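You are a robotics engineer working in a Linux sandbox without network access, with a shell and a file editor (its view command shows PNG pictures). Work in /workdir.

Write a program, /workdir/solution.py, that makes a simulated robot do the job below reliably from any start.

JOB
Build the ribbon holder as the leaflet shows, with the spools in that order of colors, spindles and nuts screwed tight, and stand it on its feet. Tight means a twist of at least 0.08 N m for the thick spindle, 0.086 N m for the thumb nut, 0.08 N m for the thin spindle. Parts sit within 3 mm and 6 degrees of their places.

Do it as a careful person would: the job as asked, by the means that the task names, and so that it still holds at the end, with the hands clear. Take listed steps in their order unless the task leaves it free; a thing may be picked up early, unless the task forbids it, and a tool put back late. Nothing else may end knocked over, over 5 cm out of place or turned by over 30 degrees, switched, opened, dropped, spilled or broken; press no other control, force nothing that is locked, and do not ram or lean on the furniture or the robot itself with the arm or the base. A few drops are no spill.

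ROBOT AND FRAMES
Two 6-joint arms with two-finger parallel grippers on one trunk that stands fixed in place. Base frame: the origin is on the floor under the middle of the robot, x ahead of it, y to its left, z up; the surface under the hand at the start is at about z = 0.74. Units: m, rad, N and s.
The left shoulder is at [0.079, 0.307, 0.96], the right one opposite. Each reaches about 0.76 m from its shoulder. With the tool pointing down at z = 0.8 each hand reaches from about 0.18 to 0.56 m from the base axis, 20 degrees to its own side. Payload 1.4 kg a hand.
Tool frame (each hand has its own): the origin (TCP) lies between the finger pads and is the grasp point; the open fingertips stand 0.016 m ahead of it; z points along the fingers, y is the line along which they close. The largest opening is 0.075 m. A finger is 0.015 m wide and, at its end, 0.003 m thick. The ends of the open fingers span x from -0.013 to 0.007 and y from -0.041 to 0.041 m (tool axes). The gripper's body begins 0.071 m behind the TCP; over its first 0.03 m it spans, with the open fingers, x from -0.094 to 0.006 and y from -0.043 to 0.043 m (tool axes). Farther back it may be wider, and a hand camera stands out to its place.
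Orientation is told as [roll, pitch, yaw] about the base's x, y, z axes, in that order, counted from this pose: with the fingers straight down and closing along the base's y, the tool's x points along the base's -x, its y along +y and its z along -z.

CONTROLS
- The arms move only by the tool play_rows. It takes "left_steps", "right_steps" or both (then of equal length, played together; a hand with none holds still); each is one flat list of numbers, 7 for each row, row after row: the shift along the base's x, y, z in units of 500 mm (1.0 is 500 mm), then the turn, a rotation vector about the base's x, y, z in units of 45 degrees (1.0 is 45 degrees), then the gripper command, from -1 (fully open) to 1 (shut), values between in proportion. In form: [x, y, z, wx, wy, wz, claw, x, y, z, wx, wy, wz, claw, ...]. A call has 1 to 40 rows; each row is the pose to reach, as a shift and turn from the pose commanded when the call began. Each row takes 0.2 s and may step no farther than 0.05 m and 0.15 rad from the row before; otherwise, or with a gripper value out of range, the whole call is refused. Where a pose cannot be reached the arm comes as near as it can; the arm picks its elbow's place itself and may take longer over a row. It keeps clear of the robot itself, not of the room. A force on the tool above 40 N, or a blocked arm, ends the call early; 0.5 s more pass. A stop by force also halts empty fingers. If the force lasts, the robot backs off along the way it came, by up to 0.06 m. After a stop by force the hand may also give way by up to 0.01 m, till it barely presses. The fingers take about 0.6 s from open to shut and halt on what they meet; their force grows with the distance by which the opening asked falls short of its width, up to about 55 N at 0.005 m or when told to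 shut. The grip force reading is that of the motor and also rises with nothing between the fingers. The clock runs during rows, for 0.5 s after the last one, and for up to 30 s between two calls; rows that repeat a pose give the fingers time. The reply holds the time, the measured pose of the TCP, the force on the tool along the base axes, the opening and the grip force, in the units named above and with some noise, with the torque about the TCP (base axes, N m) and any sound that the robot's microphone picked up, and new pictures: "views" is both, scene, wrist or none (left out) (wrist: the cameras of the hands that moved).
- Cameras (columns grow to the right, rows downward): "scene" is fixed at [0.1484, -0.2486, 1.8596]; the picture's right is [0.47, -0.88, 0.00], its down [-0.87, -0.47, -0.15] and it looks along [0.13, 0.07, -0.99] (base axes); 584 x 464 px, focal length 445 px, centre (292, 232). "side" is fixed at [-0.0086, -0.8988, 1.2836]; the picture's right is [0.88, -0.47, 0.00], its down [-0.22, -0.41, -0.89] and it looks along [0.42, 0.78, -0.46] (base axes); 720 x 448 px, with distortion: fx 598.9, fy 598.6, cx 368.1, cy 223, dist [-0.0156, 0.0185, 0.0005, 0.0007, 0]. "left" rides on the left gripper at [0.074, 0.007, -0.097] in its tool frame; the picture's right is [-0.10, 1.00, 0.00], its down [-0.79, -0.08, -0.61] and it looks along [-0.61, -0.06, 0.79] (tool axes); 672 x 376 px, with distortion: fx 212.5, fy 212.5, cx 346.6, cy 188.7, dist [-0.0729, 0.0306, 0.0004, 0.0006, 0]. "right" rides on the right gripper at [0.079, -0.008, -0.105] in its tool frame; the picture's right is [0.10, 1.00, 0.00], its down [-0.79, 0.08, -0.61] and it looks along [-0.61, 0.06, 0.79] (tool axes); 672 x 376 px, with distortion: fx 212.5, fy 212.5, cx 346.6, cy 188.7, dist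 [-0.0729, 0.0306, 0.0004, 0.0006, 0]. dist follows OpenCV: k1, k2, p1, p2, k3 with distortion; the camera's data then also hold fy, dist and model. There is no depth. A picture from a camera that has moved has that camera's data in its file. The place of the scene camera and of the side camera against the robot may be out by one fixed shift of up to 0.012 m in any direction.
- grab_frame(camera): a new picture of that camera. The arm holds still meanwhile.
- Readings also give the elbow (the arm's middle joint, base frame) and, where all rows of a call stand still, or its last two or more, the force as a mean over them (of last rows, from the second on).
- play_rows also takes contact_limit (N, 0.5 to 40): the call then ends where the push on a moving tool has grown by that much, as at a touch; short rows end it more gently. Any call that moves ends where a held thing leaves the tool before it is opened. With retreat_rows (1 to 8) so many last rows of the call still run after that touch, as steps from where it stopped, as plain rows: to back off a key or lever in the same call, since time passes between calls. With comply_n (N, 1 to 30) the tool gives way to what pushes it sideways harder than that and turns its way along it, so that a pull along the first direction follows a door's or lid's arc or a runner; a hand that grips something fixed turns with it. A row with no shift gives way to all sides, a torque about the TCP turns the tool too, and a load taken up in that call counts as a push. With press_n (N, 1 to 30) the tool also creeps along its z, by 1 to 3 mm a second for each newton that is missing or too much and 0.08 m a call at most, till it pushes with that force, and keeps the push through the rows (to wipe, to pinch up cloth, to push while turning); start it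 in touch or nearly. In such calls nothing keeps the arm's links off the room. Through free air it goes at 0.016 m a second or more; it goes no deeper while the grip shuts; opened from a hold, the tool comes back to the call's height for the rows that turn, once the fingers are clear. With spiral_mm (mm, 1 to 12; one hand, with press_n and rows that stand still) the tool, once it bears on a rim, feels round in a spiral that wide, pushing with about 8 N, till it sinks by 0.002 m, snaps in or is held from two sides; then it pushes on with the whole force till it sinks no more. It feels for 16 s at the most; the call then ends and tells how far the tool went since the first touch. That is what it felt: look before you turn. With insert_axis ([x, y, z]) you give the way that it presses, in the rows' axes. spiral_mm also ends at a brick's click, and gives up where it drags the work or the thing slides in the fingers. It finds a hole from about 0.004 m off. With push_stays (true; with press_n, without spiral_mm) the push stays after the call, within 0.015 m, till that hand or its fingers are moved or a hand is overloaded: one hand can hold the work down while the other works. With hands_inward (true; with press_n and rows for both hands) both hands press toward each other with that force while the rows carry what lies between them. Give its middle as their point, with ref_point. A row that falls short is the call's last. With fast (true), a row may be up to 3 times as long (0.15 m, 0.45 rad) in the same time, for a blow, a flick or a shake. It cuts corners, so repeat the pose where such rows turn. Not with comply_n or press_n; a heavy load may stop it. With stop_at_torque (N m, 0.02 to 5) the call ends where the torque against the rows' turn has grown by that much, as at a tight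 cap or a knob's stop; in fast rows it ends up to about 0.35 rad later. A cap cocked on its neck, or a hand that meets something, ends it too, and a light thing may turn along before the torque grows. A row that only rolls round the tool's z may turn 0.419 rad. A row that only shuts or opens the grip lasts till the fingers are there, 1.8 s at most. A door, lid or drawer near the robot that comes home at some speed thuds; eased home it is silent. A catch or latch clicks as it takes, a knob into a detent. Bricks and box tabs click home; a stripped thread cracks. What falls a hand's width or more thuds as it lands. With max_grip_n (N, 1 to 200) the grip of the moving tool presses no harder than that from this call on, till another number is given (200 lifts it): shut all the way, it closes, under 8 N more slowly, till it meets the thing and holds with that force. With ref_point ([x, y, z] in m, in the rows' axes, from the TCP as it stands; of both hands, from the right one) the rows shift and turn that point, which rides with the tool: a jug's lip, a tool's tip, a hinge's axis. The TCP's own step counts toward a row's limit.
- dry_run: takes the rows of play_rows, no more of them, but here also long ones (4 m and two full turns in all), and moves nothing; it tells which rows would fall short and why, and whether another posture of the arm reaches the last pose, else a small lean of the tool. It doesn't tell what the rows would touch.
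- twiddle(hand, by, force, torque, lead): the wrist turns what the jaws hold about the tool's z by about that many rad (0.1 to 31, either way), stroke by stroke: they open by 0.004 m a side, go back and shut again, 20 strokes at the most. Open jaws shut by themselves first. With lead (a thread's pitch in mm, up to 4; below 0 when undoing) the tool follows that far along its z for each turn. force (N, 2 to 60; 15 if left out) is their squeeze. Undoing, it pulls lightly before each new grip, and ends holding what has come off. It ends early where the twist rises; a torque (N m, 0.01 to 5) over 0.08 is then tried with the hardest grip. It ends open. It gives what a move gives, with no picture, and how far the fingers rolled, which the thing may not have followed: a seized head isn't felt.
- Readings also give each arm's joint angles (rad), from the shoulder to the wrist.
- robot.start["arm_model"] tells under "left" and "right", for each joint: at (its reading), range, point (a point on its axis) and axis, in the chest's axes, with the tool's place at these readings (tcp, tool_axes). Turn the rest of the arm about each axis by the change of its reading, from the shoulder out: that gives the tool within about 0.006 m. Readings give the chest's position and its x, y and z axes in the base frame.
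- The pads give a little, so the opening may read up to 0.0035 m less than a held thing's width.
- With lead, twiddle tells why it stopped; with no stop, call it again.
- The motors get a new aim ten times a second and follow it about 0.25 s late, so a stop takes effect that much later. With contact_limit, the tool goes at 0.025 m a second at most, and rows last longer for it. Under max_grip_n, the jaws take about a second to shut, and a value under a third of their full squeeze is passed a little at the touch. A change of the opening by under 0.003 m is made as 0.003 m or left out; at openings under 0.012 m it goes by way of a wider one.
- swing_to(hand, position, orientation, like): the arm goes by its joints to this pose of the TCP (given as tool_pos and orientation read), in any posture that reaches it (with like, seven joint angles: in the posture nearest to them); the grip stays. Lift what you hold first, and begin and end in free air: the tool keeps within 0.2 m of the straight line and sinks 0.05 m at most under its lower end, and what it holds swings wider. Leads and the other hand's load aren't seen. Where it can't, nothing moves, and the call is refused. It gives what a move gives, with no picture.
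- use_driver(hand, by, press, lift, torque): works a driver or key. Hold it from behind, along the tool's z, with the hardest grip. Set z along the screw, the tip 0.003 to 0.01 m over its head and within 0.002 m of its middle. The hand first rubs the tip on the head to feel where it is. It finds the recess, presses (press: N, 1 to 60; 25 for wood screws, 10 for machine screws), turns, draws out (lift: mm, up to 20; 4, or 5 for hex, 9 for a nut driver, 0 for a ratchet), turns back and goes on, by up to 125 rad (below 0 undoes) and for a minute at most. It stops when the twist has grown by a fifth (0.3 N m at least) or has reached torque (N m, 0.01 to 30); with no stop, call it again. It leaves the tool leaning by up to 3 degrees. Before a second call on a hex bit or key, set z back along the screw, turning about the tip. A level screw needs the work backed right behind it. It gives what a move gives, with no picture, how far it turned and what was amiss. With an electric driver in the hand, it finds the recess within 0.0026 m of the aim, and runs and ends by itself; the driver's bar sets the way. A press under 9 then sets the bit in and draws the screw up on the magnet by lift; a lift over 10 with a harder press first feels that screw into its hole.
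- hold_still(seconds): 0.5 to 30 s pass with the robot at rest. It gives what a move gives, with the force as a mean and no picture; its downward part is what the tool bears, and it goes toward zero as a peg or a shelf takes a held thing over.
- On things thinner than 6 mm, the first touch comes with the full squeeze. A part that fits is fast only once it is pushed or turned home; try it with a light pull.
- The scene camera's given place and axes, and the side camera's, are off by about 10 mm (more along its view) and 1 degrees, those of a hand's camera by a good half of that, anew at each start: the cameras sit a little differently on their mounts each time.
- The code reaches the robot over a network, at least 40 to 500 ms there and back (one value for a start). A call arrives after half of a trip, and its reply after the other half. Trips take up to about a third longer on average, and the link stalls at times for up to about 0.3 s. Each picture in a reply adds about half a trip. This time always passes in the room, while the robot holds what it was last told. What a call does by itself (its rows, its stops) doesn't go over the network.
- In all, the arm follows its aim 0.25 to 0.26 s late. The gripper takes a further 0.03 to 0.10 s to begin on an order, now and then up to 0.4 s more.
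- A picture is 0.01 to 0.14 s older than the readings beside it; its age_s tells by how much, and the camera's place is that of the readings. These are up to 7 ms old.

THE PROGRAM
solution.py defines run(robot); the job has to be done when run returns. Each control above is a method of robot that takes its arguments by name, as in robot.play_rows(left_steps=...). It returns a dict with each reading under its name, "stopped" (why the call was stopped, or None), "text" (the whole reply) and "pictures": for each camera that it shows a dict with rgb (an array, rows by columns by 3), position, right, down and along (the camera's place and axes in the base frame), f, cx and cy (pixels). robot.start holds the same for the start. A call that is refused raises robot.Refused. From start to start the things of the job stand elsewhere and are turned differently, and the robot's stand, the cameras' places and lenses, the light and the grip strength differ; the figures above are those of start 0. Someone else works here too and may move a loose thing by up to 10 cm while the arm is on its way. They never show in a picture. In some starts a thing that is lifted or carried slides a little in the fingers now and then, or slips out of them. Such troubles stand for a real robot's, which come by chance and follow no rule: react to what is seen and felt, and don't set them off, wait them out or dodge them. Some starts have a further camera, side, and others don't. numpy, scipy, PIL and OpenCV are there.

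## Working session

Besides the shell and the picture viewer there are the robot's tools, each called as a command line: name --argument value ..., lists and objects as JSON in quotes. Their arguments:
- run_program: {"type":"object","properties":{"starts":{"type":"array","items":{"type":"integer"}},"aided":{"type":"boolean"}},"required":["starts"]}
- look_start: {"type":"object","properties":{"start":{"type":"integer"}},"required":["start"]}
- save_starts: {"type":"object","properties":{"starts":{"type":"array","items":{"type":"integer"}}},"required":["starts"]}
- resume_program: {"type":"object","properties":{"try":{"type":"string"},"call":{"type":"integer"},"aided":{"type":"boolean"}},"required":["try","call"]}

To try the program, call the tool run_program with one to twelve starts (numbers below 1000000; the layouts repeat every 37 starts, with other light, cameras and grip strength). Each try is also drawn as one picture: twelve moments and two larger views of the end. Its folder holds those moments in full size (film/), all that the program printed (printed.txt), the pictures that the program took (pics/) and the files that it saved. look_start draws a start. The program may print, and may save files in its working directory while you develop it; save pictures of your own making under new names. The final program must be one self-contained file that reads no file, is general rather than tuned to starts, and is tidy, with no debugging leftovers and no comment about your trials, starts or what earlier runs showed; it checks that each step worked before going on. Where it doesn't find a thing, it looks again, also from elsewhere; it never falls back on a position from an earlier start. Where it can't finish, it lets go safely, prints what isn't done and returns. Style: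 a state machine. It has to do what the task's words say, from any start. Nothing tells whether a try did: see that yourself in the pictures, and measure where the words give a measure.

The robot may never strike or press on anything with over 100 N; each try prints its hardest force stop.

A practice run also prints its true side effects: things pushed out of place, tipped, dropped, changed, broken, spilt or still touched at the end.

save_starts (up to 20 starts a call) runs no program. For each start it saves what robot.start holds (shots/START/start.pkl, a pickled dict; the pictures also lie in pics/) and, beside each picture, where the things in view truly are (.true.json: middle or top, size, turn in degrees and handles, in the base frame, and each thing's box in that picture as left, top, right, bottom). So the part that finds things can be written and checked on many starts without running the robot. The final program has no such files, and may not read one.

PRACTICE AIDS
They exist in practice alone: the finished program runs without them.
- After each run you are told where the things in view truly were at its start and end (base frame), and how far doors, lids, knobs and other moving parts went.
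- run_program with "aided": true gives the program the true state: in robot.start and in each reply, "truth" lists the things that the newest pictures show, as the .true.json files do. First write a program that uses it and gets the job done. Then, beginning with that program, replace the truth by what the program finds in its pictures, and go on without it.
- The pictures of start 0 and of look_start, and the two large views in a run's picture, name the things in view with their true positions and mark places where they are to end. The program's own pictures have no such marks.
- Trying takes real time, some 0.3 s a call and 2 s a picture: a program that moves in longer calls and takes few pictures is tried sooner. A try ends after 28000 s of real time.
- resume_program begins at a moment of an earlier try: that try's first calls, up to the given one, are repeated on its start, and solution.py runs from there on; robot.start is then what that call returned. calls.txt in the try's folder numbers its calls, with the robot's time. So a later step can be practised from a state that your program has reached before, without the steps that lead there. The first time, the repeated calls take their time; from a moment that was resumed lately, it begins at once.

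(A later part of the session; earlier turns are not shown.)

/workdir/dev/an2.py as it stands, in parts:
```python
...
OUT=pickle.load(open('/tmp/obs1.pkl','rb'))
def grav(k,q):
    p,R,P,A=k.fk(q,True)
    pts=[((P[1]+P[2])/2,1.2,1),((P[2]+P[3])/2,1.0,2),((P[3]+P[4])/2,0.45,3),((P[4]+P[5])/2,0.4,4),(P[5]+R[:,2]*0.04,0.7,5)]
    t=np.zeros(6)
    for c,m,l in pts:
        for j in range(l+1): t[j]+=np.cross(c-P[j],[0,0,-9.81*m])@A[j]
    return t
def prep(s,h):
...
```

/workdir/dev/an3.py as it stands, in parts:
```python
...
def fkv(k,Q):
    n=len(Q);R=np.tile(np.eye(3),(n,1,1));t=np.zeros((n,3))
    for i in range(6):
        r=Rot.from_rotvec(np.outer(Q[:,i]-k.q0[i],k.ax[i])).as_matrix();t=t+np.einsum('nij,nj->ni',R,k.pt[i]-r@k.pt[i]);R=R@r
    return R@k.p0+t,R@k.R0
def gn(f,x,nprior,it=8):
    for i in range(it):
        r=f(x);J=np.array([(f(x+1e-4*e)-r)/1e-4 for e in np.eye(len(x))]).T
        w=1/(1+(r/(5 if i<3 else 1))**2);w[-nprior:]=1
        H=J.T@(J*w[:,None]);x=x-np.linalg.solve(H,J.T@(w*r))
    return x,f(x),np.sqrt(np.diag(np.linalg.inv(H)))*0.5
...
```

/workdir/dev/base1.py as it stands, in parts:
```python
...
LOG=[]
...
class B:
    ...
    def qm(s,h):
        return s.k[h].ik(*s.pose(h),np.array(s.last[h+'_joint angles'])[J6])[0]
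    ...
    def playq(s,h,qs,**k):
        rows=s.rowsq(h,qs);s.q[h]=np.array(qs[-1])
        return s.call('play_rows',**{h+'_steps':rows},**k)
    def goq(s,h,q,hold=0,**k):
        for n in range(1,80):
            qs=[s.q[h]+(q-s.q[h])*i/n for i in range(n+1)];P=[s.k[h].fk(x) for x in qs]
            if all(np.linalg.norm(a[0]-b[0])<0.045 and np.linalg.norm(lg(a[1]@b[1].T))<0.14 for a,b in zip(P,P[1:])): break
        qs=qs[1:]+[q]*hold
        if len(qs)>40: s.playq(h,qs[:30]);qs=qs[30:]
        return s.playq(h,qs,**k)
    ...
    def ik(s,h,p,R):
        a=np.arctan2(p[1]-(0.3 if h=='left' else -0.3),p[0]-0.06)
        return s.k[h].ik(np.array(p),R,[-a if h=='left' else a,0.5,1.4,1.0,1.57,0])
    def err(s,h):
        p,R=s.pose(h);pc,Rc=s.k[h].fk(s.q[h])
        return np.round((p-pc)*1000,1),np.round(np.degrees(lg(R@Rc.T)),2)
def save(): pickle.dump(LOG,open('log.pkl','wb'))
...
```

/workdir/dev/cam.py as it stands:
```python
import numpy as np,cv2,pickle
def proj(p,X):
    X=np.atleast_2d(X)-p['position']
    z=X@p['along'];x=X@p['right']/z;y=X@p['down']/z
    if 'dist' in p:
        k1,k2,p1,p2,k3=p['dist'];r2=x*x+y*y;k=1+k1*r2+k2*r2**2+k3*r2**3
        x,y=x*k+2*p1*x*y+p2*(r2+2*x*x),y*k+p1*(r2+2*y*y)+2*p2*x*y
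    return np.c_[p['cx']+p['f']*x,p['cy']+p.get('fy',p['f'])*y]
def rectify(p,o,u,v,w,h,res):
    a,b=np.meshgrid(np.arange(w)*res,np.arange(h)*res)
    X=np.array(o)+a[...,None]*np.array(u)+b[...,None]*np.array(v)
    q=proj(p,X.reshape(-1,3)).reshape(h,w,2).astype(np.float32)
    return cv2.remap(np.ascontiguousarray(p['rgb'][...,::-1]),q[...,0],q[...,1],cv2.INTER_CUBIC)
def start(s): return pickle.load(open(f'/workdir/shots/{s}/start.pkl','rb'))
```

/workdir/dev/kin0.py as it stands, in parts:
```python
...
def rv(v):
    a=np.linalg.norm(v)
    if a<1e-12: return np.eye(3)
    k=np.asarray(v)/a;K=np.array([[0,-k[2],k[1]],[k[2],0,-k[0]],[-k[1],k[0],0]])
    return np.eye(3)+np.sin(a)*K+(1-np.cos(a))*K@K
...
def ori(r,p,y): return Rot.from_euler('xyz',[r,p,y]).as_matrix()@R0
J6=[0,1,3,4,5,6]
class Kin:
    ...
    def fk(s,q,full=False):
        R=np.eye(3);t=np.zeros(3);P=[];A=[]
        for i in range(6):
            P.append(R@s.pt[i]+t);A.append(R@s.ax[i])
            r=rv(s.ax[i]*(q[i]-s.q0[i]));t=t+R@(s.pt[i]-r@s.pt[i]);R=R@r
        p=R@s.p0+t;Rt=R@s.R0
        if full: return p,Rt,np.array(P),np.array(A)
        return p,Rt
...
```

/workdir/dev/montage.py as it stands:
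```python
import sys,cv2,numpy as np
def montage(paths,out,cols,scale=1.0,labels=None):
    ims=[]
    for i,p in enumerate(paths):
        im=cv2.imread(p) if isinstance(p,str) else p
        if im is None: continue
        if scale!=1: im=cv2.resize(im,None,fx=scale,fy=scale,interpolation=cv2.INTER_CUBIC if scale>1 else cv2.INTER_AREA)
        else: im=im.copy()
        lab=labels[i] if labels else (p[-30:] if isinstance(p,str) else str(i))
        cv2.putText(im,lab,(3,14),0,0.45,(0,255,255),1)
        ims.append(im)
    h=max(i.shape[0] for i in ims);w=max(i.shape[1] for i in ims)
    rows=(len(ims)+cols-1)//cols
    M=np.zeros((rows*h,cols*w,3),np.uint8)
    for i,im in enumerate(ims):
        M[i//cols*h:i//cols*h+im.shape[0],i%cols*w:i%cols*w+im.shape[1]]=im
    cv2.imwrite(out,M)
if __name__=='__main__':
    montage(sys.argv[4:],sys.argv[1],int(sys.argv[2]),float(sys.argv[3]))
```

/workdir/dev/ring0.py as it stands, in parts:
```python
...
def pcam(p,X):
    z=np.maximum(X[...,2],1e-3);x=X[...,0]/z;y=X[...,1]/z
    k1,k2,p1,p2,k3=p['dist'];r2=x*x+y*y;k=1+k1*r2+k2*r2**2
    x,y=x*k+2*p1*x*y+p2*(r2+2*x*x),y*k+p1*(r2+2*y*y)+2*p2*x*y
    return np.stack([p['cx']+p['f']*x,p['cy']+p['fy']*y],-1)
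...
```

View /tmp/m.png

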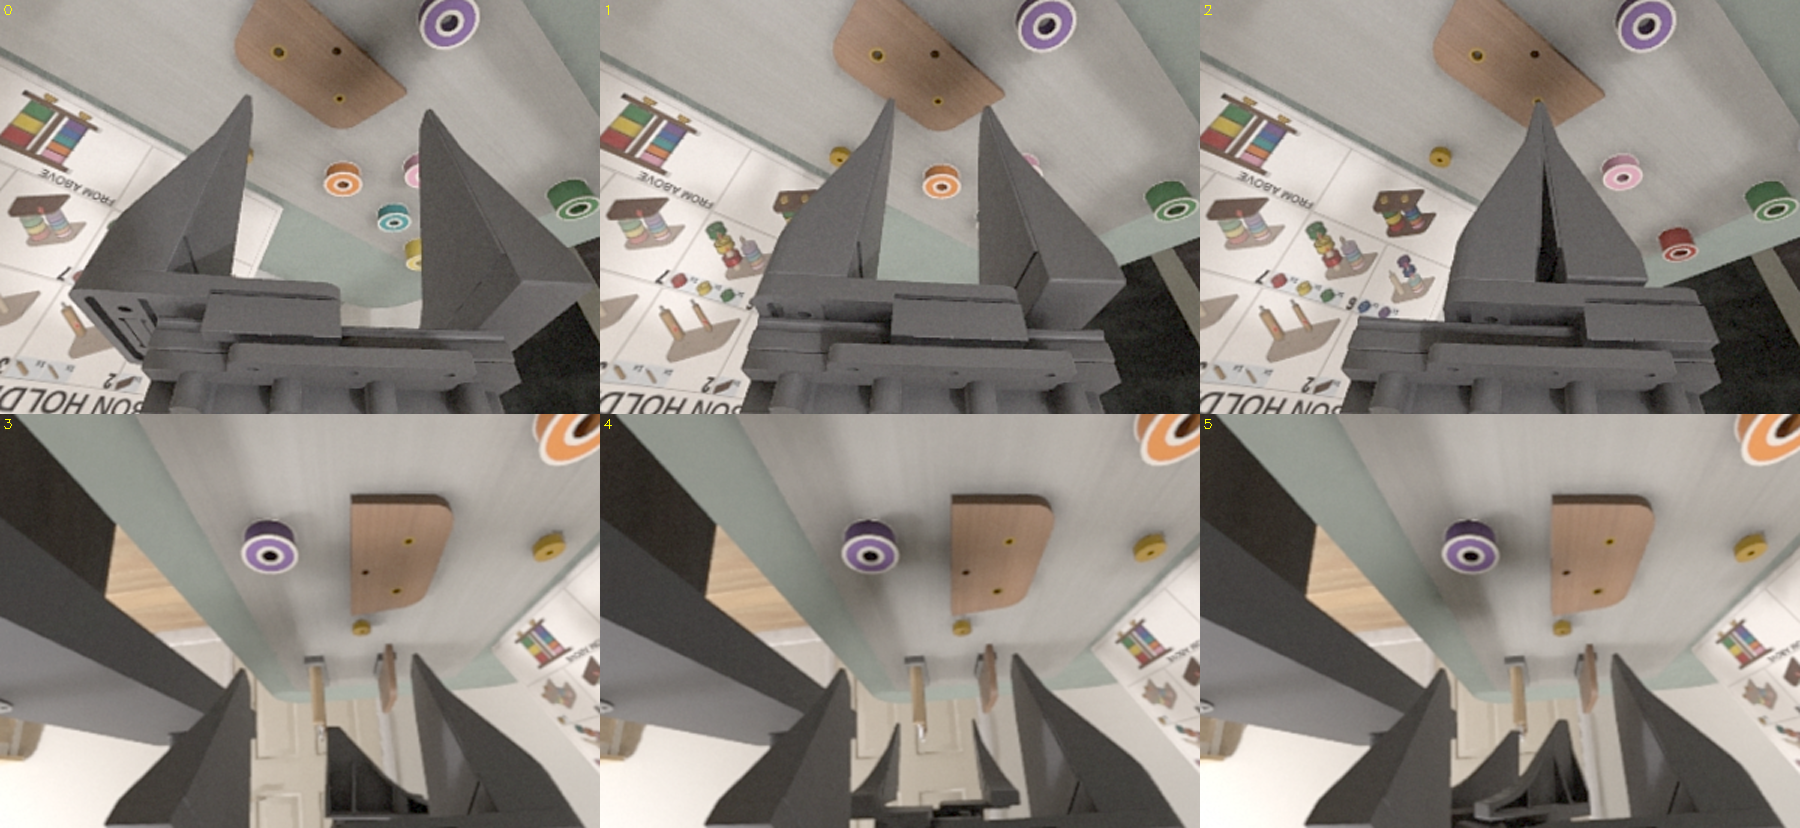

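```bash
cd /workdir; cat > dev/e4.py <<'E'
def run(robot):
    b=B(robot);rng=np.random.default_rng(0)
    try:
        h='right'
        q=b.q['left'].copy();q[1:]=[0,1.5,1.3,1.57,0];b.goq('left',q);q[0]=-0.6;b.goq('left',q)
        q=b.q[h].copy();q[1:]=[0,1.5,1.3,1.57,0];b.goq(h,q)
        q0,ok=b.ik(h,[0.4,-0.05,0.97],ori(0,0,0.6));b.goq(h,q0)
        q0,ok=b.ik(h,[0.4,-0.05,0.87],ori(0,0,0.6));b.goq(h,q0)
        d0=np.array([0.007,0.028,-0.018,0.016,0.012,0.012])
        alt=lambda a,b_,n:np.linspace(a,b_,n)*(-1)**np.arange(n)
        V={'none':[0],'A12':alt(2.5,0.5,12),'A24':alt(2.5,0.5,24),'A8':alt(2,1,8),'A3':alt(4,1,16),'B':np.repeat(alt(1.6,0.4,10),2),'B6':np.repeat(alt(1.4,0.6,5),2),
           'C':np.ravel([[a,0] for a in alt(2.5,0.7,10)])}
        for name,seq in V.items():
            E=[];Q=[]
            for i in range(10):
                p=np.array([0.4,-0.05,0.87])+rng.uniform(-0.004,0.004,3);q,ok=b.k[h].ik(p,ori(0,0,0.6),q0)
                r=b.playq(h,[q+a*d0 for a in seq]+[q]);E.append(b.err(h)[0]);Q.append((q-b.qm(h))*1000)
            print(name,'mean',np.round(np.mean(E,0),1),'sd',np.round(np.std(E,0),2),'joint',np.round(np.mean(Q,0),1),np.round(np.std(Q,0),1),round(b.dt,2),r['time_s'])
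    finally: save()
E
cat dev/kin0.py dev/base1.py dev/e4.py > solution.py
```

```text
(no output)
```

run_program --starts '[21,5]'

```text
start 21: the program crashed; ended at 141 s after 46 calls; force stops 0; side effects: none; picture: runs/006_start21/film.png
truly, at the start (base frame, m): threaded end panel middle [0.434, -0.002, 0.755], turned -90.0 degrees; broad ribbon spool middle [0.494, 0.404, 0.765], turned 69.0 degrees; broad ribbon spool middle [0.583, 0.366, 0.765], turned -61.0 degrees; broad ribbon spool middle [0.342, 0.396, 0.765], turned 28.0 degrees; narrow ribbon spool middle [0.452, 0.196, 0.759], turned -76.0 degrees; narrow ribbon spool middle [0.536, 0.133, 0.759], turned -173.0 degrees; narrow ribbon spool middle [0.548, 0.252, 0.759], turned -28.0 degrees; narrow ribbon spool middle [0.25, 0.337, 0.756], turned 106.0 degrees; narrow ribbon spool middle [0.315, 0.049, 0.759], turned -16.0 degrees; cross rail middle [0.322, -0.361, 0.815], turned -90.0 degrees; plain end panel middle [0.453, -0.302, 0.794], turned -90.0 degrees; thick spindle middle [0.323, -0.261, 0.822], turned -90.0 degrees; thumb nut middle [0.404, -0.13, 0.757], turned 117.0 degrees; thin spindle middle [0.323, -0.311, 0.822], turned -90.0 degrees; thumb nut middle [0.588, 0.008, 0.757], turned 103.0 degrees; ribbon holder project board middle [0.449, -0.002, 0.752], turned -90.0 degrees
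truly, at the end (base frame, m): threaded end panel middle [0.434, -0.002, 0.755], turned -90.0 degrees; broad ribbon spool middle [0.494, 0.404, 0.765], turned 69.0 degrees; broad ribbon spool middle [0.583, 0.366, 0.765], turned -61.0 degrees; broad ribbon spool middle [0.342, 0.396, 0.765], turned 28.0 degrees; narrow ribbon spool middle [0.452, 0.196, 0.759], turned -76.0 degrees; narrow ribbon spool middle [0.536, 0.133, 0.759], turned -173.0 degrees; narrow ribbon spool middle [0.548, 0.252, 0.759], turned -28.0 degrees; narrow ribbon spool middle [0.25, 0.337, 0.756], turned 106.0 degrees; narrow ribbon spool middle [0.315, 0.049, 0.759], turned -16.0 degrees; cross rail middle [0.322, -0.361, 0.815], turned -90.0 degrees; plain end panel middle [0.453, -0.302, 0.794], turned -90.0 degrees; thick spindle middle [0.323, -0.261, 0.822], turned -90.0 degrees; thumb nut middle [0.404, -0.13, 0.757], turned 117.0 degrees; thin spindle middle [0.323, -0.311, 0.822], turned -90.0 degrees; thumb nut middle [0.588, 0.008, 0.757], turned 103.0 degrees; ribbon holder project board middle [0.449, -0.002, 0.752], turned -90.0 degrees
none mean [-1.3 -2.1 -7. ] sd [1.86 2.07 3.46] joint [  0.7 -13.6  -7.1   3.8  -2.9   4.3] [3.9 9.5 9.7 6.2 0.7 5.8] 0.58 20.7
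A12 mean [-1.7 -1.3 -3.7] sd [0.5  0.69 0.79] joint [-0.8 -6.4 -5.4 -0.3 -2.7 -0.5] [1.5 2.2 2.8 2.5 0.7 1.1] 1.82 55.1
A24 mean [-1.2 -1.2 -2.6] sd [0.42 0.32 0.69] joint [-0.2 -2.9 -6.7  1.4 -2.2  0.9] [1.  2.4 2.6 1.4 0.6 1. ] 2.62 113.8
A8 mean [-1.1 -2.  -4.2] sd [0.74 0.86 1.39] joint [ 1.1 -6.5 -7.4  2.  -3.   1.2] [2.2 4.5 4.  3.1 0.7 2.1] 1.29 140.3
Traceback (most recent call last):
  File "solution.py", line 107, in run
    r=b.playq(h,[q+a*d0 for a in seq]+[q]);E.append(b.err(h)[0]);Q.append((q-b.qm(h))*1000)
  File "solution.py", line 68, in playq
    return s.call('play_rows',**{h+'_steps':rows},**k)
           ~~~~~~^^^^^^^^^^^^^^^^^^^^^^^^^^^^^^^^^^^^^
  File "solution.py", line 55, in call
    t=time.time(); r=getattr(s.r,name)(**k)
                     ~~~~~~~~~~~~~~~~~^^^^^
Refused: row 2 steps farther than a row can; nothing moved

start 5: the program crashed; ended at 137 s after 46 calls; force stops 0; side effects: none; picture: runs/006_start5/film.png
truly, at the start (base frame, m): threaded end panel middle [0.424, 0.036, 0.755], turned -91.0 degrees; broad ribbon spool middle [0.582, 0.318, 0.765], turned 103.0 degrees; broad ribbon spool middle [0.598, 0.232, 0.765], turned 59.0 degrees; broad ribbon spool middle [0.409, 0.399, 0.765], turned -106.0 degrees; narrow ribbon spool middle [0.49, 0.195, 0.759], turned -41.0 degrees; narrow ribbon spool middle [0.249, 0.169, 0.758], turned -113.0 degrees; narrow ribbon spool middle [0.374, 0.277, 0.759], turned -170.0 degrees; narrow ribbon spool middle [0.298, 0.28, 0.759], turned 15.0 degrees; narrow ribbon spool middle [0.331, 0.099, 0.759], turned 145.0 degrees; cross rail middle [0.305, -0.321, 0.815], turned -91.0 degrees; plain end panel middle [0.437, -0.265, 0.794], turned -91.0 degrees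; thick spindle middle [0.308, -0.222, 0.822], turned -91.0 degrees; thumb nut middle [0.574, 0.031, 0.757], turned -55.0 degrees; thin spindle middle [0.307, -0.271, 0.822], turned -91.0 degrees; thumb nut middle [0.505, -0.043, 0.757], turned 126.0 degrees; ribbon holder project board middle [0.439, 0.035, 0.752], turned -91.0 degrees
truly, at the end (base frame, m): threaded end panel middle [0.424, 0.036, 0.755], turned -91.0 degrees; broad ribbon spool middle [0.582, 0.318, 0.765], turned 103.0 degrees; broad ribbon spool middle [0.598, 0.232, 0.765], turned 59.0 degrees; broad ribbon spool middle [0.409, 0.399, 0.765], turned -106.0 degrees; narrow ribbon spool middle [0.49, 0.195, 0.759], turned -41.0 degrees; narrow ribbon spool middle [0.249, 0.169, 0.758], turned -113.0 degrees; narrow ribbon spool middle [0.374, 0.277, 0.759], turned -170.0 degrees; narrow ribbon spool middle [0.298, 0.28, 0.759], turned 15.0 degrees; narrow ribbon spool middle [0.331, 0.099, 0.759], turned 145.0 degrees; cross rail middle [0.305, -0.321, 0.815], turned -91.0 degrees; plain end panel middle [0.437, -0.265, 0.794], turned -91.0 degrees; thick spindle middle [0.308, -0.222, 0.822], turned -91.0 degrees; thumb nut middle [0.574, 0.031, 0.757], turned -55.0 degrees; thin spindle middle [0.307, -0.271, 0.822], turned -91.0 degrees; thumb nut middle [0.505, -0.043, 0.757], turned 126.0 degrees; ribbon holder project board middle [0.439, 0.035, 0.752], turned -91.0 degrees
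none mean [-3.2  0.6 -7.7] sd [1.69 1.68 3.21] joint [ -2.7 -16.8  -4.5   2.4   8.3   3.8] [ 3.8 11.7 12.5  6.8  0.8  5.2] 0.52 21.3
A12 mean [-2.  -0.9 -3.7] sd [0.98 0.95 1.69] joint [-1.  -5.8 -6.5  0.7 -0.1 -1.1] [1.8 3.4 6.5 3.3 1.1 0.9] 1.85 54.5
A24 mean [-1.6 -1.  -2. ] sd [0.62 0.7  1.29] joint [-0.2 -2.5 -4.8 -1.4  0.6  0.3] [1.7 3.4 5.3 3.1 1.3 1.2] 2.88 111.7
A8 mean [-1.5 -1.1 -3. ] sd [1.4  1.32 2.66] joint [-0.3 -3.6 -7.2  1.6 -0.9 -1.3] [2.9 4.9 7.5 4.2 1.3 2.5] 1.26 136.8
Traceback (most recent call last):
  File "solution.py", line 107, in run
    r=b.playq(h,[q+a*d0 for a in seq]+[q]);E.append(b.err(h)[0]);Q.append((q-b.qm(h))*1000)
  File "solution.py", line 68, in playq
    return s.call('play_rows',**{h+'_steps':rows},**k)
           ~~~~~~^^^^^^^^^^^^^^^^^^^^^^^^^^^^^^^^^^^^^
  File "solution.py", line 55, in call
    t=time.time(); r=getattr(s.r,name)(**k)
                     ~~~~~~~~~~~~~~~~~^^^^^
Refused: row 2 steps farther than a row can; nothing moved
```

```bash
cd /workdir/dev; cat > an4.py <<'E'
from an3 import *
from montage import montage
CAL={}
ims=[]
for s in OUT:
    L=pickle.load(open(f'../runs/004_start{s}/log.pkl','rb'))
    for h in ['left','right']:
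        k,O,tc,Rc,C=prep(s,h)
        Q=np.array([o['q'] for o in O]);G=np.array([o['g'] for o in O]);D=np.array([o['dir'] for o in O])
        I=np.array([i for i,o in enumerate(O) for f in o['o']]);Jx=np.array([f['j'] for o in O for f in o['o']]);M=np.array([f['c'] for o in O for f in o['o']]);d=np.linalg.norm(M,axis=1)
        def cams(x):
            P=x[:30].reshape(-1,6)
            p,R=fkv(k,Q+np.radians(P[0]+P[2]*G+P[3]*np.tanh(G/0.1)+P[4]*D))
            return p+R@(tc+P[1,:3]*1e-3),R@Rc@rv(np.radians(P[1,3:]))
        def f(x):
            pc,RC=cams(x);CC=C+x[30:].reshape(8,3)*1e-3
            X=np.einsum('nji,nj->ni',RC[I],CC[Jx]-pc[I]);dx=np.linalg.norm(X,axis=1)
            r=np.c_[np.cross(X/dx[:,None],M/d[:,None])*212,(dx/d-0.99)*10]
            pr=np.ones((5,6))*0.1;pr[3]=0.5;pr[2]=1
            return np.r_[r.ravel(),x[:30]*pr.ravel(),x[30:]*1]
        x,r,sd=gn(f,np.zeros(54),54)
        pc,RC=cams(x);CAL[s,h]=dict(li=[o['li'] for o in O],pc=pc,RC=RC,tc=tc+x[6:9]*1e-3,Rc=Rc@rv(np.radians(x[9:12])),x=x)
        A=np.array([L[o['li']][2]['pictures'][h]['rgb'] for o in O],np.float32)
        m=np.log(A.mean(3)+10).mean(0);CAL[s,h]['mean']=m
        im=np.clip((m-3)*120,0,255).astype(np.uint8)[130:300,200:480];im=cv2.cvtColor(cv2.resize(im,None,fx=2,fy=2,interpolation=cv2.INTER_CUBIC),8)
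        p=O[0]['p']
        for sy in(-1,1):
            for X in [(0.007,0.0375*sy,0.016),(-0.013,0.0375*sy,0.016),(0.007,0.041*sy,0.016),(0,0.0375*sy,0),(0.006,0.0375*sy,-0.071)]:
                u=(pcam(p,(np.array(X)-CAL[s,h]['tc'])@CAL[s,h]['Rc'])-[200,130]+0.25)*2;cv2.circle(im,tuple(np.round(u).astype(int)),2,(0,0,255),-1)
        ims.append(im);print(s,h,CAL[s,h]['tc']*1000,x[:6],x[9:12])
pickle.dump(CAL,open('/tmp/cal1.pkl','wb'))
montage(ims,'/tmp/m.png',3)
E
python3 an4.py
```

```text
0 left [  87.      8.74 -117.56] [-0.39 -0.29  0.8  -0.78 -0.04 -1.43] [-0.06  0.78 -0.7 ]
0 right [  85.78   -8.18 -100.72] [-1.03  1.01 -1.14  0.58 -1.66 -1.69] [-0.58  1.32 -1.29]
5 left [  85.73   10.59 -120.52] [ 0.49  3.45 -1.42  2.79  1.19 -0.99] [-0.67  2.46 -1.52]
5 right [  78.59   -7.52 -103.39] [-0.29  0.92  1.21  0.13  1.17  0.5 ] [0.23 0.85 0.37]
7 left [  68.61    8.56 -103.66] [ 0.33  0.73  0.99  0.49  0.48 -2.92] [-0.55  0.53  0.01]
7 right [  86.83   -9.31 -103.38] [-0.25 -0.02  0.59  0.59  0.38 -3.05] [-0.36  0.63 -0.77]
21 left [  80.99    8.46 -111.23] [ 0.81  0.93 -0.1   0.32  1.68 -0.89] [ 0.05 -0.42 -0.12]
21 right [  78.06   -9.75 -105.75] [ 1.02 -1.73  1.99 -4.06 -0.21 -3.09] [-0.19 -1.14  1.05]
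```

View /tmp/m.png

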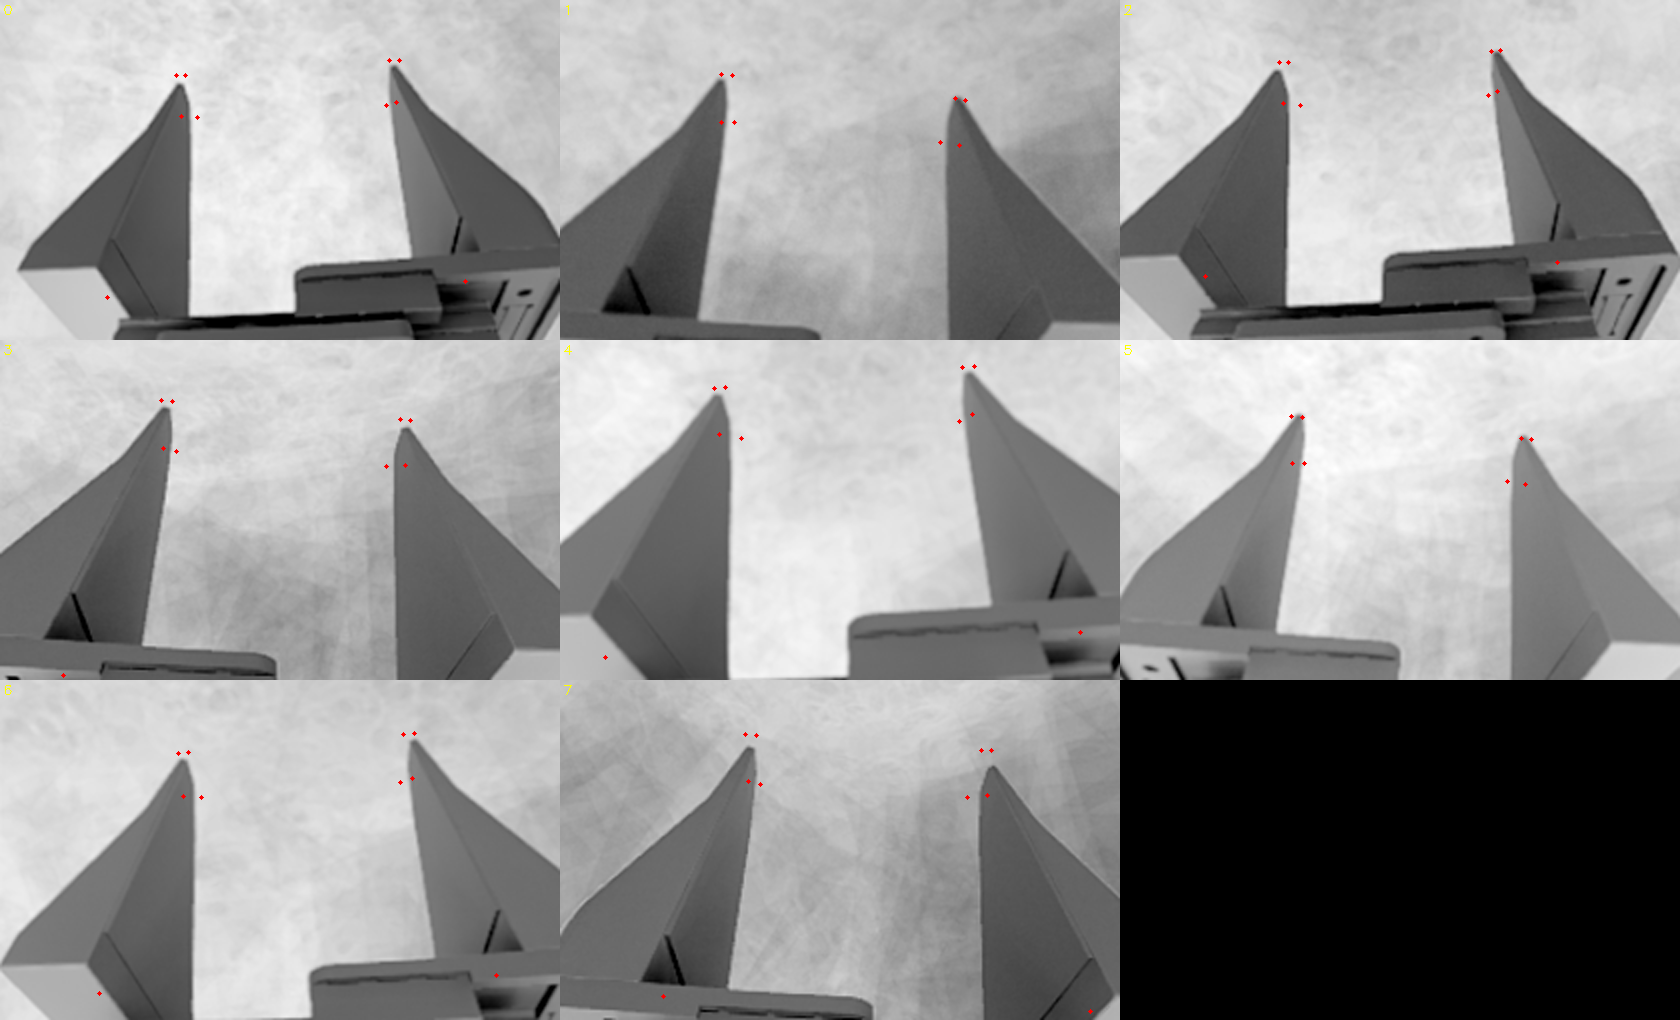

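```bash
cd /workdir; cat > dev/e5.py <<'E'
def run(robot):
    b=B(robot);T=robot.start['truth'];g=lambda n:np.array([t['centre'] for t in T if n in t['name']][0])
    pp=g('plain');tp=g('threaded');rod=g('thin sp');nut=g('nut')
    d0=np.array([0.007,0.028,-0.018,0.016,0.012,0.012]);alt=lambda a,b_,n:np.linspace(a,b_,n)*(-1)**np.arange(n)
    h='right'
    def look(p,R,up=True):
        q,ok=b.ik(h,p,R)
        if not ok: print('no',p,q);return
        if up:
            p0,R0_=b.k[h].fk(b.q[h]);q1=b.q[h].copy();q1[1:3]=[0.3,1.4];b.goq(h,q1);q1=q.copy();q1[1:3]=[0.3,1.4];b.goq(h,q1)
        b.goq(h,q);b.playq(h,[q+a*d0 for a in alt(2.5,0.5,16)]+[q],views='wrist');print(len(LOG)-1,end=' ')
    try:
        q=b.q['left'].copy();q[1:]=[0,1.5,1.3,1.57,0];b.goq('left',q);q[0]=-0.6;b.goq('left',q)
        q=b.q[h].copy();q[1:]=[0,1.5,1.3,1.57,0];b.goq(h,q)
        look(tp+[0.04,0.02,0.035],ori(0,0.0,0.6))
        look(tp+[0.02,-0.03,0.035],ori(0,0.0,0.0),False)
        look(tp+[0.02,0.05,0.035],ori(0,0.0,0.0),False)
        look(nut+[0.02,0.0,0.03],ori(0,-0.4,0))
        look(rod+[-0.0,0.0,0.11],ori(0,-0.3,0))
        look(rod+[0.075,0.0,0.04],ori(0,-0.0,0))
        look(pp+[0.0,0.0,0.075],ori(0,-0.2,0))
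        look(pp+[0.07,0.0,0.08],ori(0,0.0,1.57))
        look(pp+[0.07,0.0,0.08],ori(0,0.0,1.9),False)
        look(pp+[0.08,-0.04,0.08],ori(0,0.0,1.9),False)
        look([0.6,0.06,0.93],ori(0,-0.8,0.4))
        look([0.62,0.05,0.99],ori(0,-0.8,0.4),False)
        look([0.61,-0.04,0.99],ori(0,-0.8,0.1),False)
        look([0.63,-0.04,0.90],ori(0,-0.8,0.1),False)
    finally: save()
E
cat dev/kin0.py dev/base1.py dev/e5.py > solution.py
```

```text
(no output)
```

run_program --starts '[7]' --aided true

```text
start 7: the program crashed; ended at 74 s after 31 calls; force stops 0; side effects: none; picture: runs/007_start7/film.png
truly, at the start (base frame, m): threaded end panel middle [0.379, 0.034, 0.755], turned -90.0 degrees; broad ribbon spool middle [0.504, 0.245, 0.765], turned -93.0 degrees; broad ribbon spool middle [0.544, 0.158, 0.765], turned -166.0 degrees; broad ribbon spool middle [0.35, 0.387, 0.765], turned 130.0 degrees; narrow ribbon spool middle [0.27, 0.063, 0.759], turned -109.0 degrees; narrow ribbon spool middle [0.446, 0.392, 0.759], turned 67.0 degrees; narrow ribbon spool middle [0.379, 0.168, 0.759], turned 155.0 degrees; narrow ribbon spool middle [0.195, 0.378, 0.756], turned 37.0 degrees; narrow ribbon spool middle [0.351, 0.252, 0.759], turned 73.0 degrees; cross rail middle [0.268, -0.326, 0.815], turned -90.0 degrees; plain end panel middle [0.398, -0.267, 0.794], turned -90.0 degrees; thick spindle middle [0.268, -0.226, 0.822], turned -90.0 degrees; thumb nut middle [0.241, -0.097, 0.757], turned 177.0 degrees; thin spindle middle [0.268, -0.276, 0.822], turned -90.0 degrees; thumb nut middle [0.469, -0.174, 0.757], turned 113.0 degrees; ribbon holder project board middle [0.394, 0.033, 0.752], turned -90.0 degrees
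truly, at the end (base frame, m): threaded end panel middle [0.379, 0.034, 0.755], turned -90.0 degrees; broad ribbon spool middle [0.504, 0.245, 0.765], turned -93.0 degrees; broad ribbon spool middle [0.544, 0.158, 0.765], turned -166.0 degrees; broad ribbon spool middle [0.35, 0.387, 0.765], turned 130.0 degrees; narrow ribbon spool middle [0.27, 0.063, 0.759], turned -109.0 degrees; narrow ribbon spool middle [0.446, 0.392, 0.759], turned 67.0 degrees; narrow ribbon spool middle [0.379, 0.168, 0.759], turned 155.0 degrees; narrow ribbon spool middle [0.195, 0.378, 0.756], turned 37.0 degrees; narrow ribbon spool middle [0.351, 0.252, 0.759], turned 73.0 degrees; cross rail middle [0.268, -0.326, 0.815], turned -90.0 degrees; plain end panel middle [0.398, -0.267, 0.794], turned -90.0 degrees; thick spindle middle [0.268, -0.226, 0.822], turned -90.0 degrees; thumb nut middle [0.241, -0.097, 0.757], turned 177.0 degrees; thin spindle middle [0.268, -0.276, 0.822], turned -90.0 degrees; thumb nut middle [0.469, -0.174, 0.757], turned 113.0 degrees; ribbon holder leaflet middle [0.705, 0.003, 0.873], turned -89.0 degrees
no [0.419 0.054 0.79 ] [0.76404242 1.52361864 0.06491    1.50589    1.57081933 0.1640753 ]
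5 no [0.399 0.084 0.79 ] [0.78658771 1.52254529 0.06491    1.50589    1.57081631 0.7867513 ]
!! play_rows None ["right hand out of reach, approached as far as the arm can: row 11 (row 11: the arm would meet the robot's body; short by 0.031 m and 0.07 rad)"]
!! play_rows None ["right hand out of reach, approached as far as the arm can: row 1 (row 1: the arm would meet the robot's body; short by 0.011 m and 0.07 rad)"]
9 13 17 21 25 27 29 no [0.6, 0.06, 0.93] [0.61737623 1.30404894 0.10490745 0.94138294 1.72602788 0.15228471]
no [0.62, 0.05, 0.99] [0.58288733 0.96623202 0.6        0.76907621 1.70120898 0.12667537]
!! play_rows None ["right hand out of reach, approached as far as the arm can: row 13 (row 13: the arm can't take that pose from this posture; short by 0.025 m and 0.14 rad)"]
Traceback (most recent call last):
  File "solution.py", line 117, in run
    look([0.61,-0.04,0.99],ori(0,-0.8,0.1),False)
    ~~~~^^^^^^^^^^^^^^^^^^^^^^^^^^^^^^^^^^^^^^^^^
  File "solution.py", line 101, in look
    b.goq(h,q);b.playq(h,[q+a*d0 for a in alt(2.5,0.5,16)]+[q],views='wrist');print(len(LOG)-1,end=' ')
               ~~~~~~~^^^^^^^^^^^^^^^^^^^^^^^^^^^^^^^^^^^^^^^^^^^^^^^^^^^^^^^
  File "solution.py", line 68, in playq
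    return s.call('play_rows',**{h+'_steps':rows},**k)
           ~~~~~~^^^^^^^^^^^^^^^^^^^^^^^^^^^^^^^^^^^^^
  File "solution.py", line 55, in call
    t=time.time(); r=getattr(s.r,name)(**k)
                     ~~~~~~~~~~~~~~~~~^^^^^
Refused: row 2 steps farther than a row can; nothing moved
```

```bash
cd /workdir; python3 - <<'E'
import sys; sys.path.insert(0,'dev')
import pickle,cv2,numpy as np
from montage import montage
L=pickle.load(open('runs/007_start7/log.pkl','rb'))
g=lambda im:(255*(im/255.)**0.8).astype(np.uint8)
I=[5,9,13,17,21,25,27,29]
montage([g(L[i][2]['pictures']['right']['rgb'][:260,80:600,::-1]) for i in I],'/tmp/m.png',2,1.7,[str(i) for i in I])
E
```

```text
(no output)
```

View /tmp/m.png

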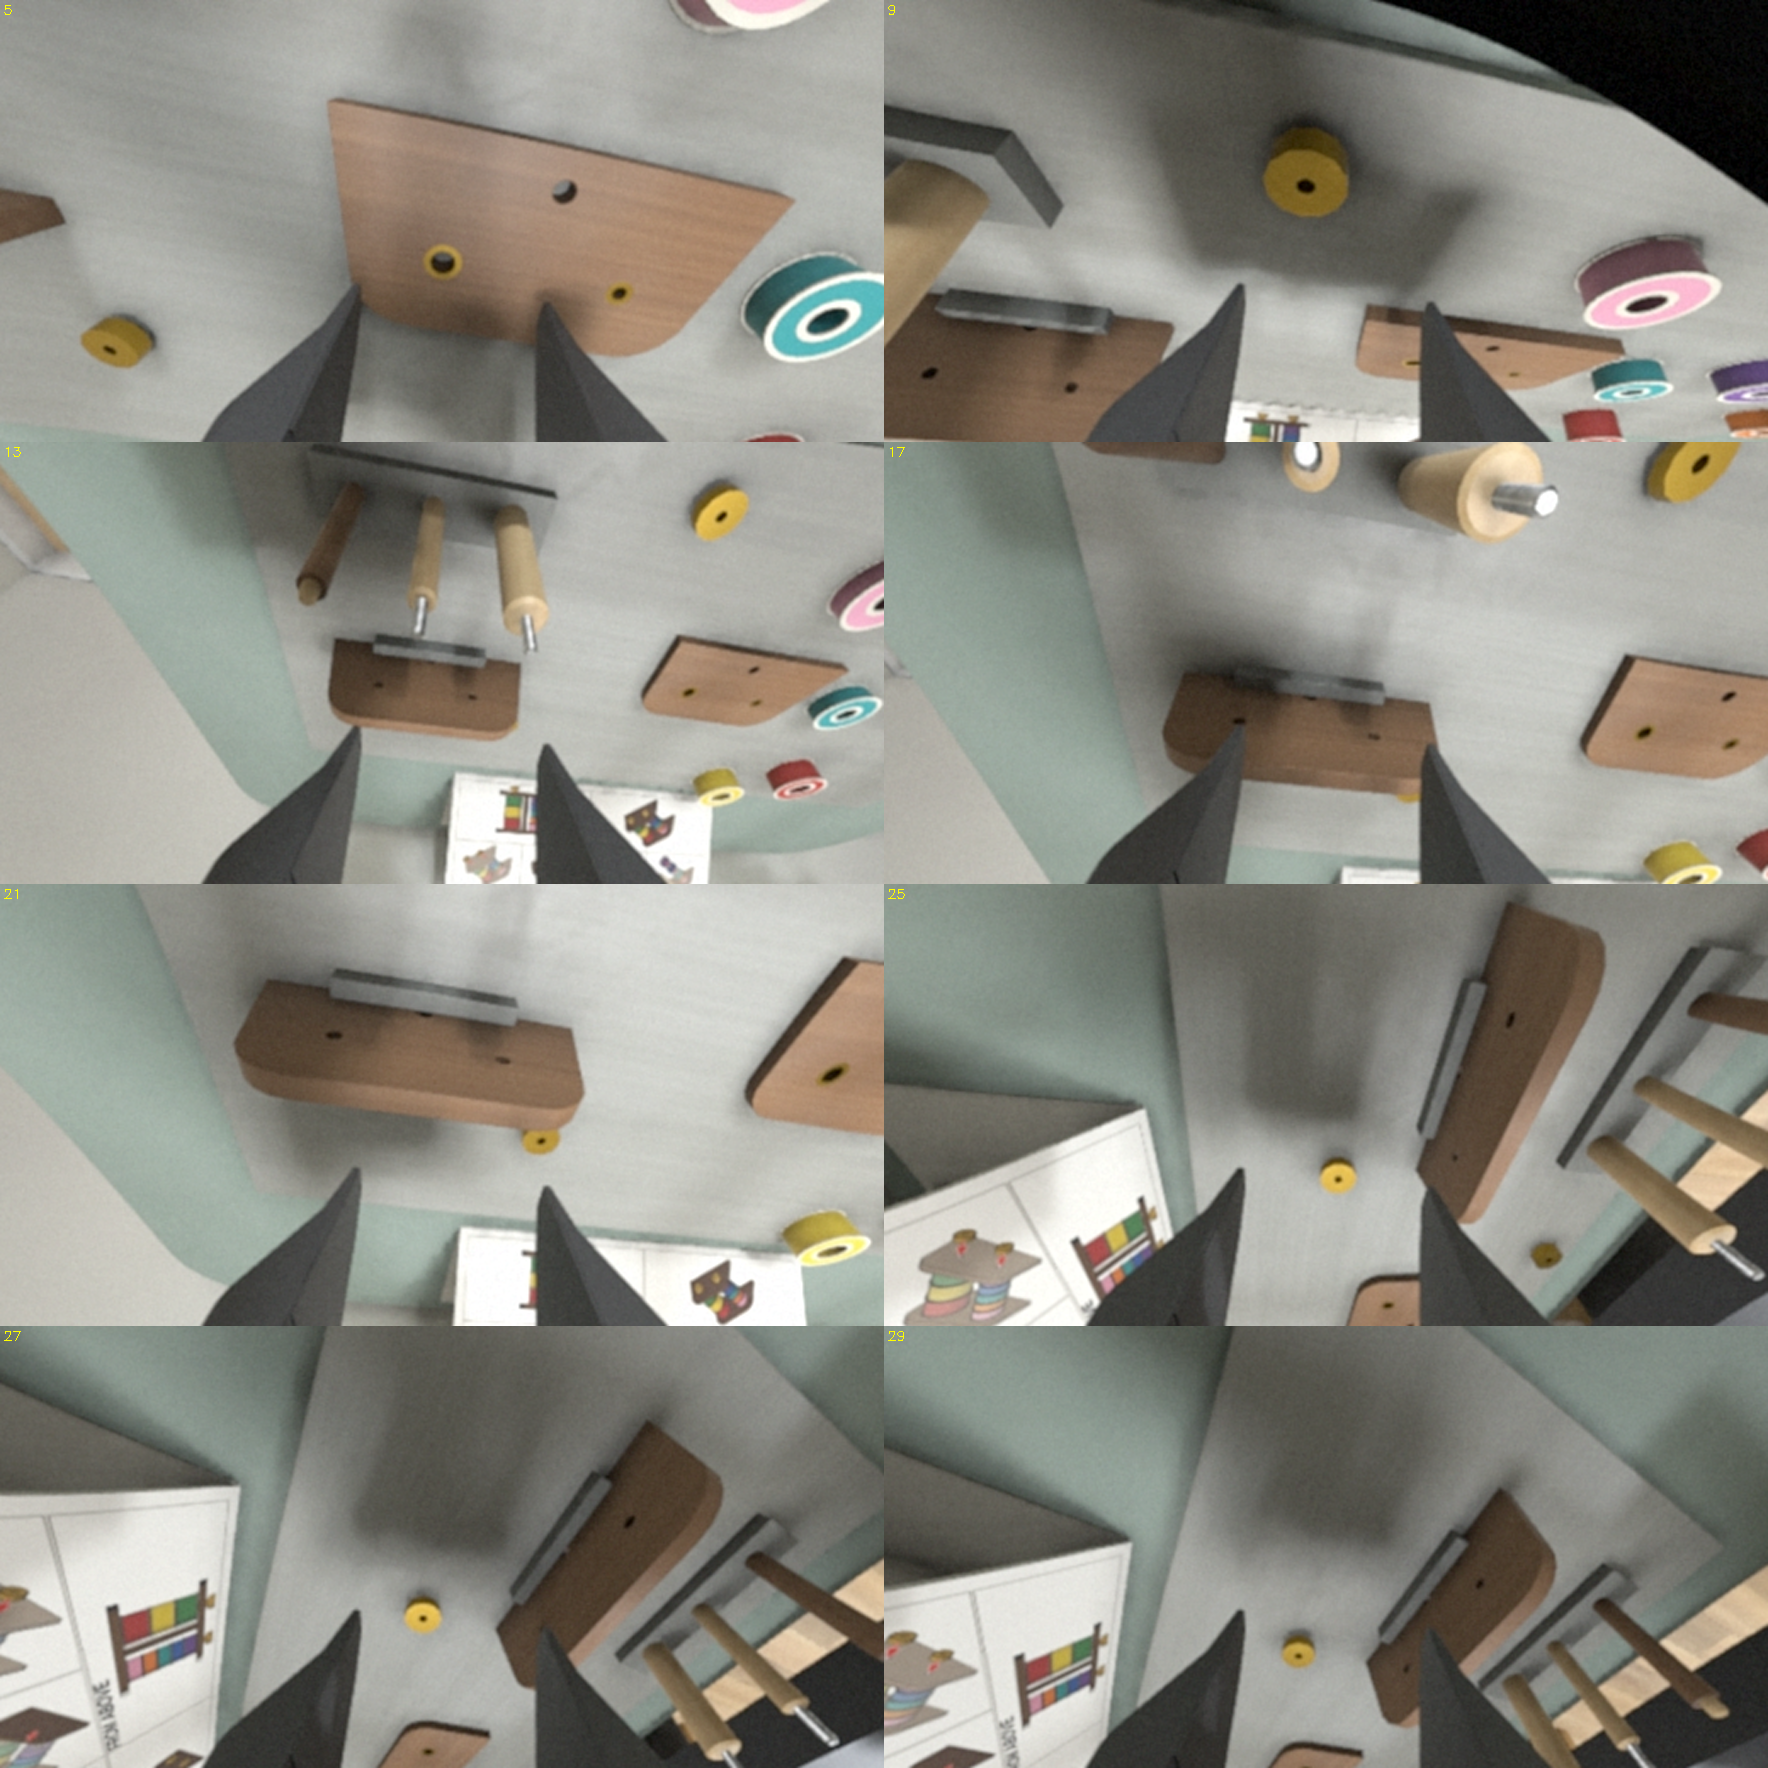

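```bash
cd /workdir/dev; cat > an5.py <<'E'
from an3 import *
from montage import montage
from cam import rectify
CAL=pickle.load(open('/tmp/cal1.pkl','rb'))
L=pickle.load(open('../runs/007_start7/log.pkl','rb'));h='right';k=Kin(L[0][2],h);c=CAL[7,h];P=c['x'][:30].reshape(-1,6)
def pic(i):
    r=L[i][2];q=k.ik(np.array(r[h+'_tool_pos']),ori(*r[h+'_orientation']),np.array(r[h+'_joint angles'])[J6])[0];G=grav(k,q)
    p,R=k.fk(q+np.radians(P[0]+P[2]*G+P[3]*np.tanh(G/0.1)));RC=R@c['Rc']
    d=dict(r['pictures'][h]);d.update(position=p+R@c['tc'],right=RC[:,0],down=RC[:,1],along=RC[:,2]);return d
def grid(im,step):
    im=(255*(im/255.)**0.7).astype(np.uint8);o=im.copy()
    for x in range(0,im.shape[1],step): cv2.line(o,(x,0),(x,im.shape[0]),(255,255,0))
    for y in range(0,im.shape[0],step): cv2.line(o,(0,y),(im.shape[1],y),(255,255,0))
    return cv2.addWeighted(im,0.8,o,0.2,0)
if __name__=='__main__':
  ims=[grid(rectify(pic(5),[0.379+0.06,0.034+0.11,0.761],[0,-1,0],[-1,0,0],880,480,0.00025),40)]
  for i in (9,21): ims.append(grid(rectify(pic(i),[0.392,-0.267+0.11,0.859],[0,-1,0],[0,0,-1],880,480,0.00025),40))
  ims.append(grid(rectify(pic(25),[0.404,-0.267+0.11,0.859],[0,-1,0],[0,0,-1],880,480,0.00025),40))
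  for i in (25,27): ims.append(grid(rectify(pic(i),[0.268,-0.276+0.11,0.92],[0,-1,0],[0,0,-1],880,680,0.00025),40))
  montage(ims[:4],'/tmp/a.png',2);montage(ims[4:],'/tmp/b.png',2)
  cv2.imwrite('/tmp/m.png',np.vstack([cv2.imread('/tmp/a.png'),cv2.imread('/tmp/b.png')]))
E
python3 an5.py
```

```text
(no output)
```

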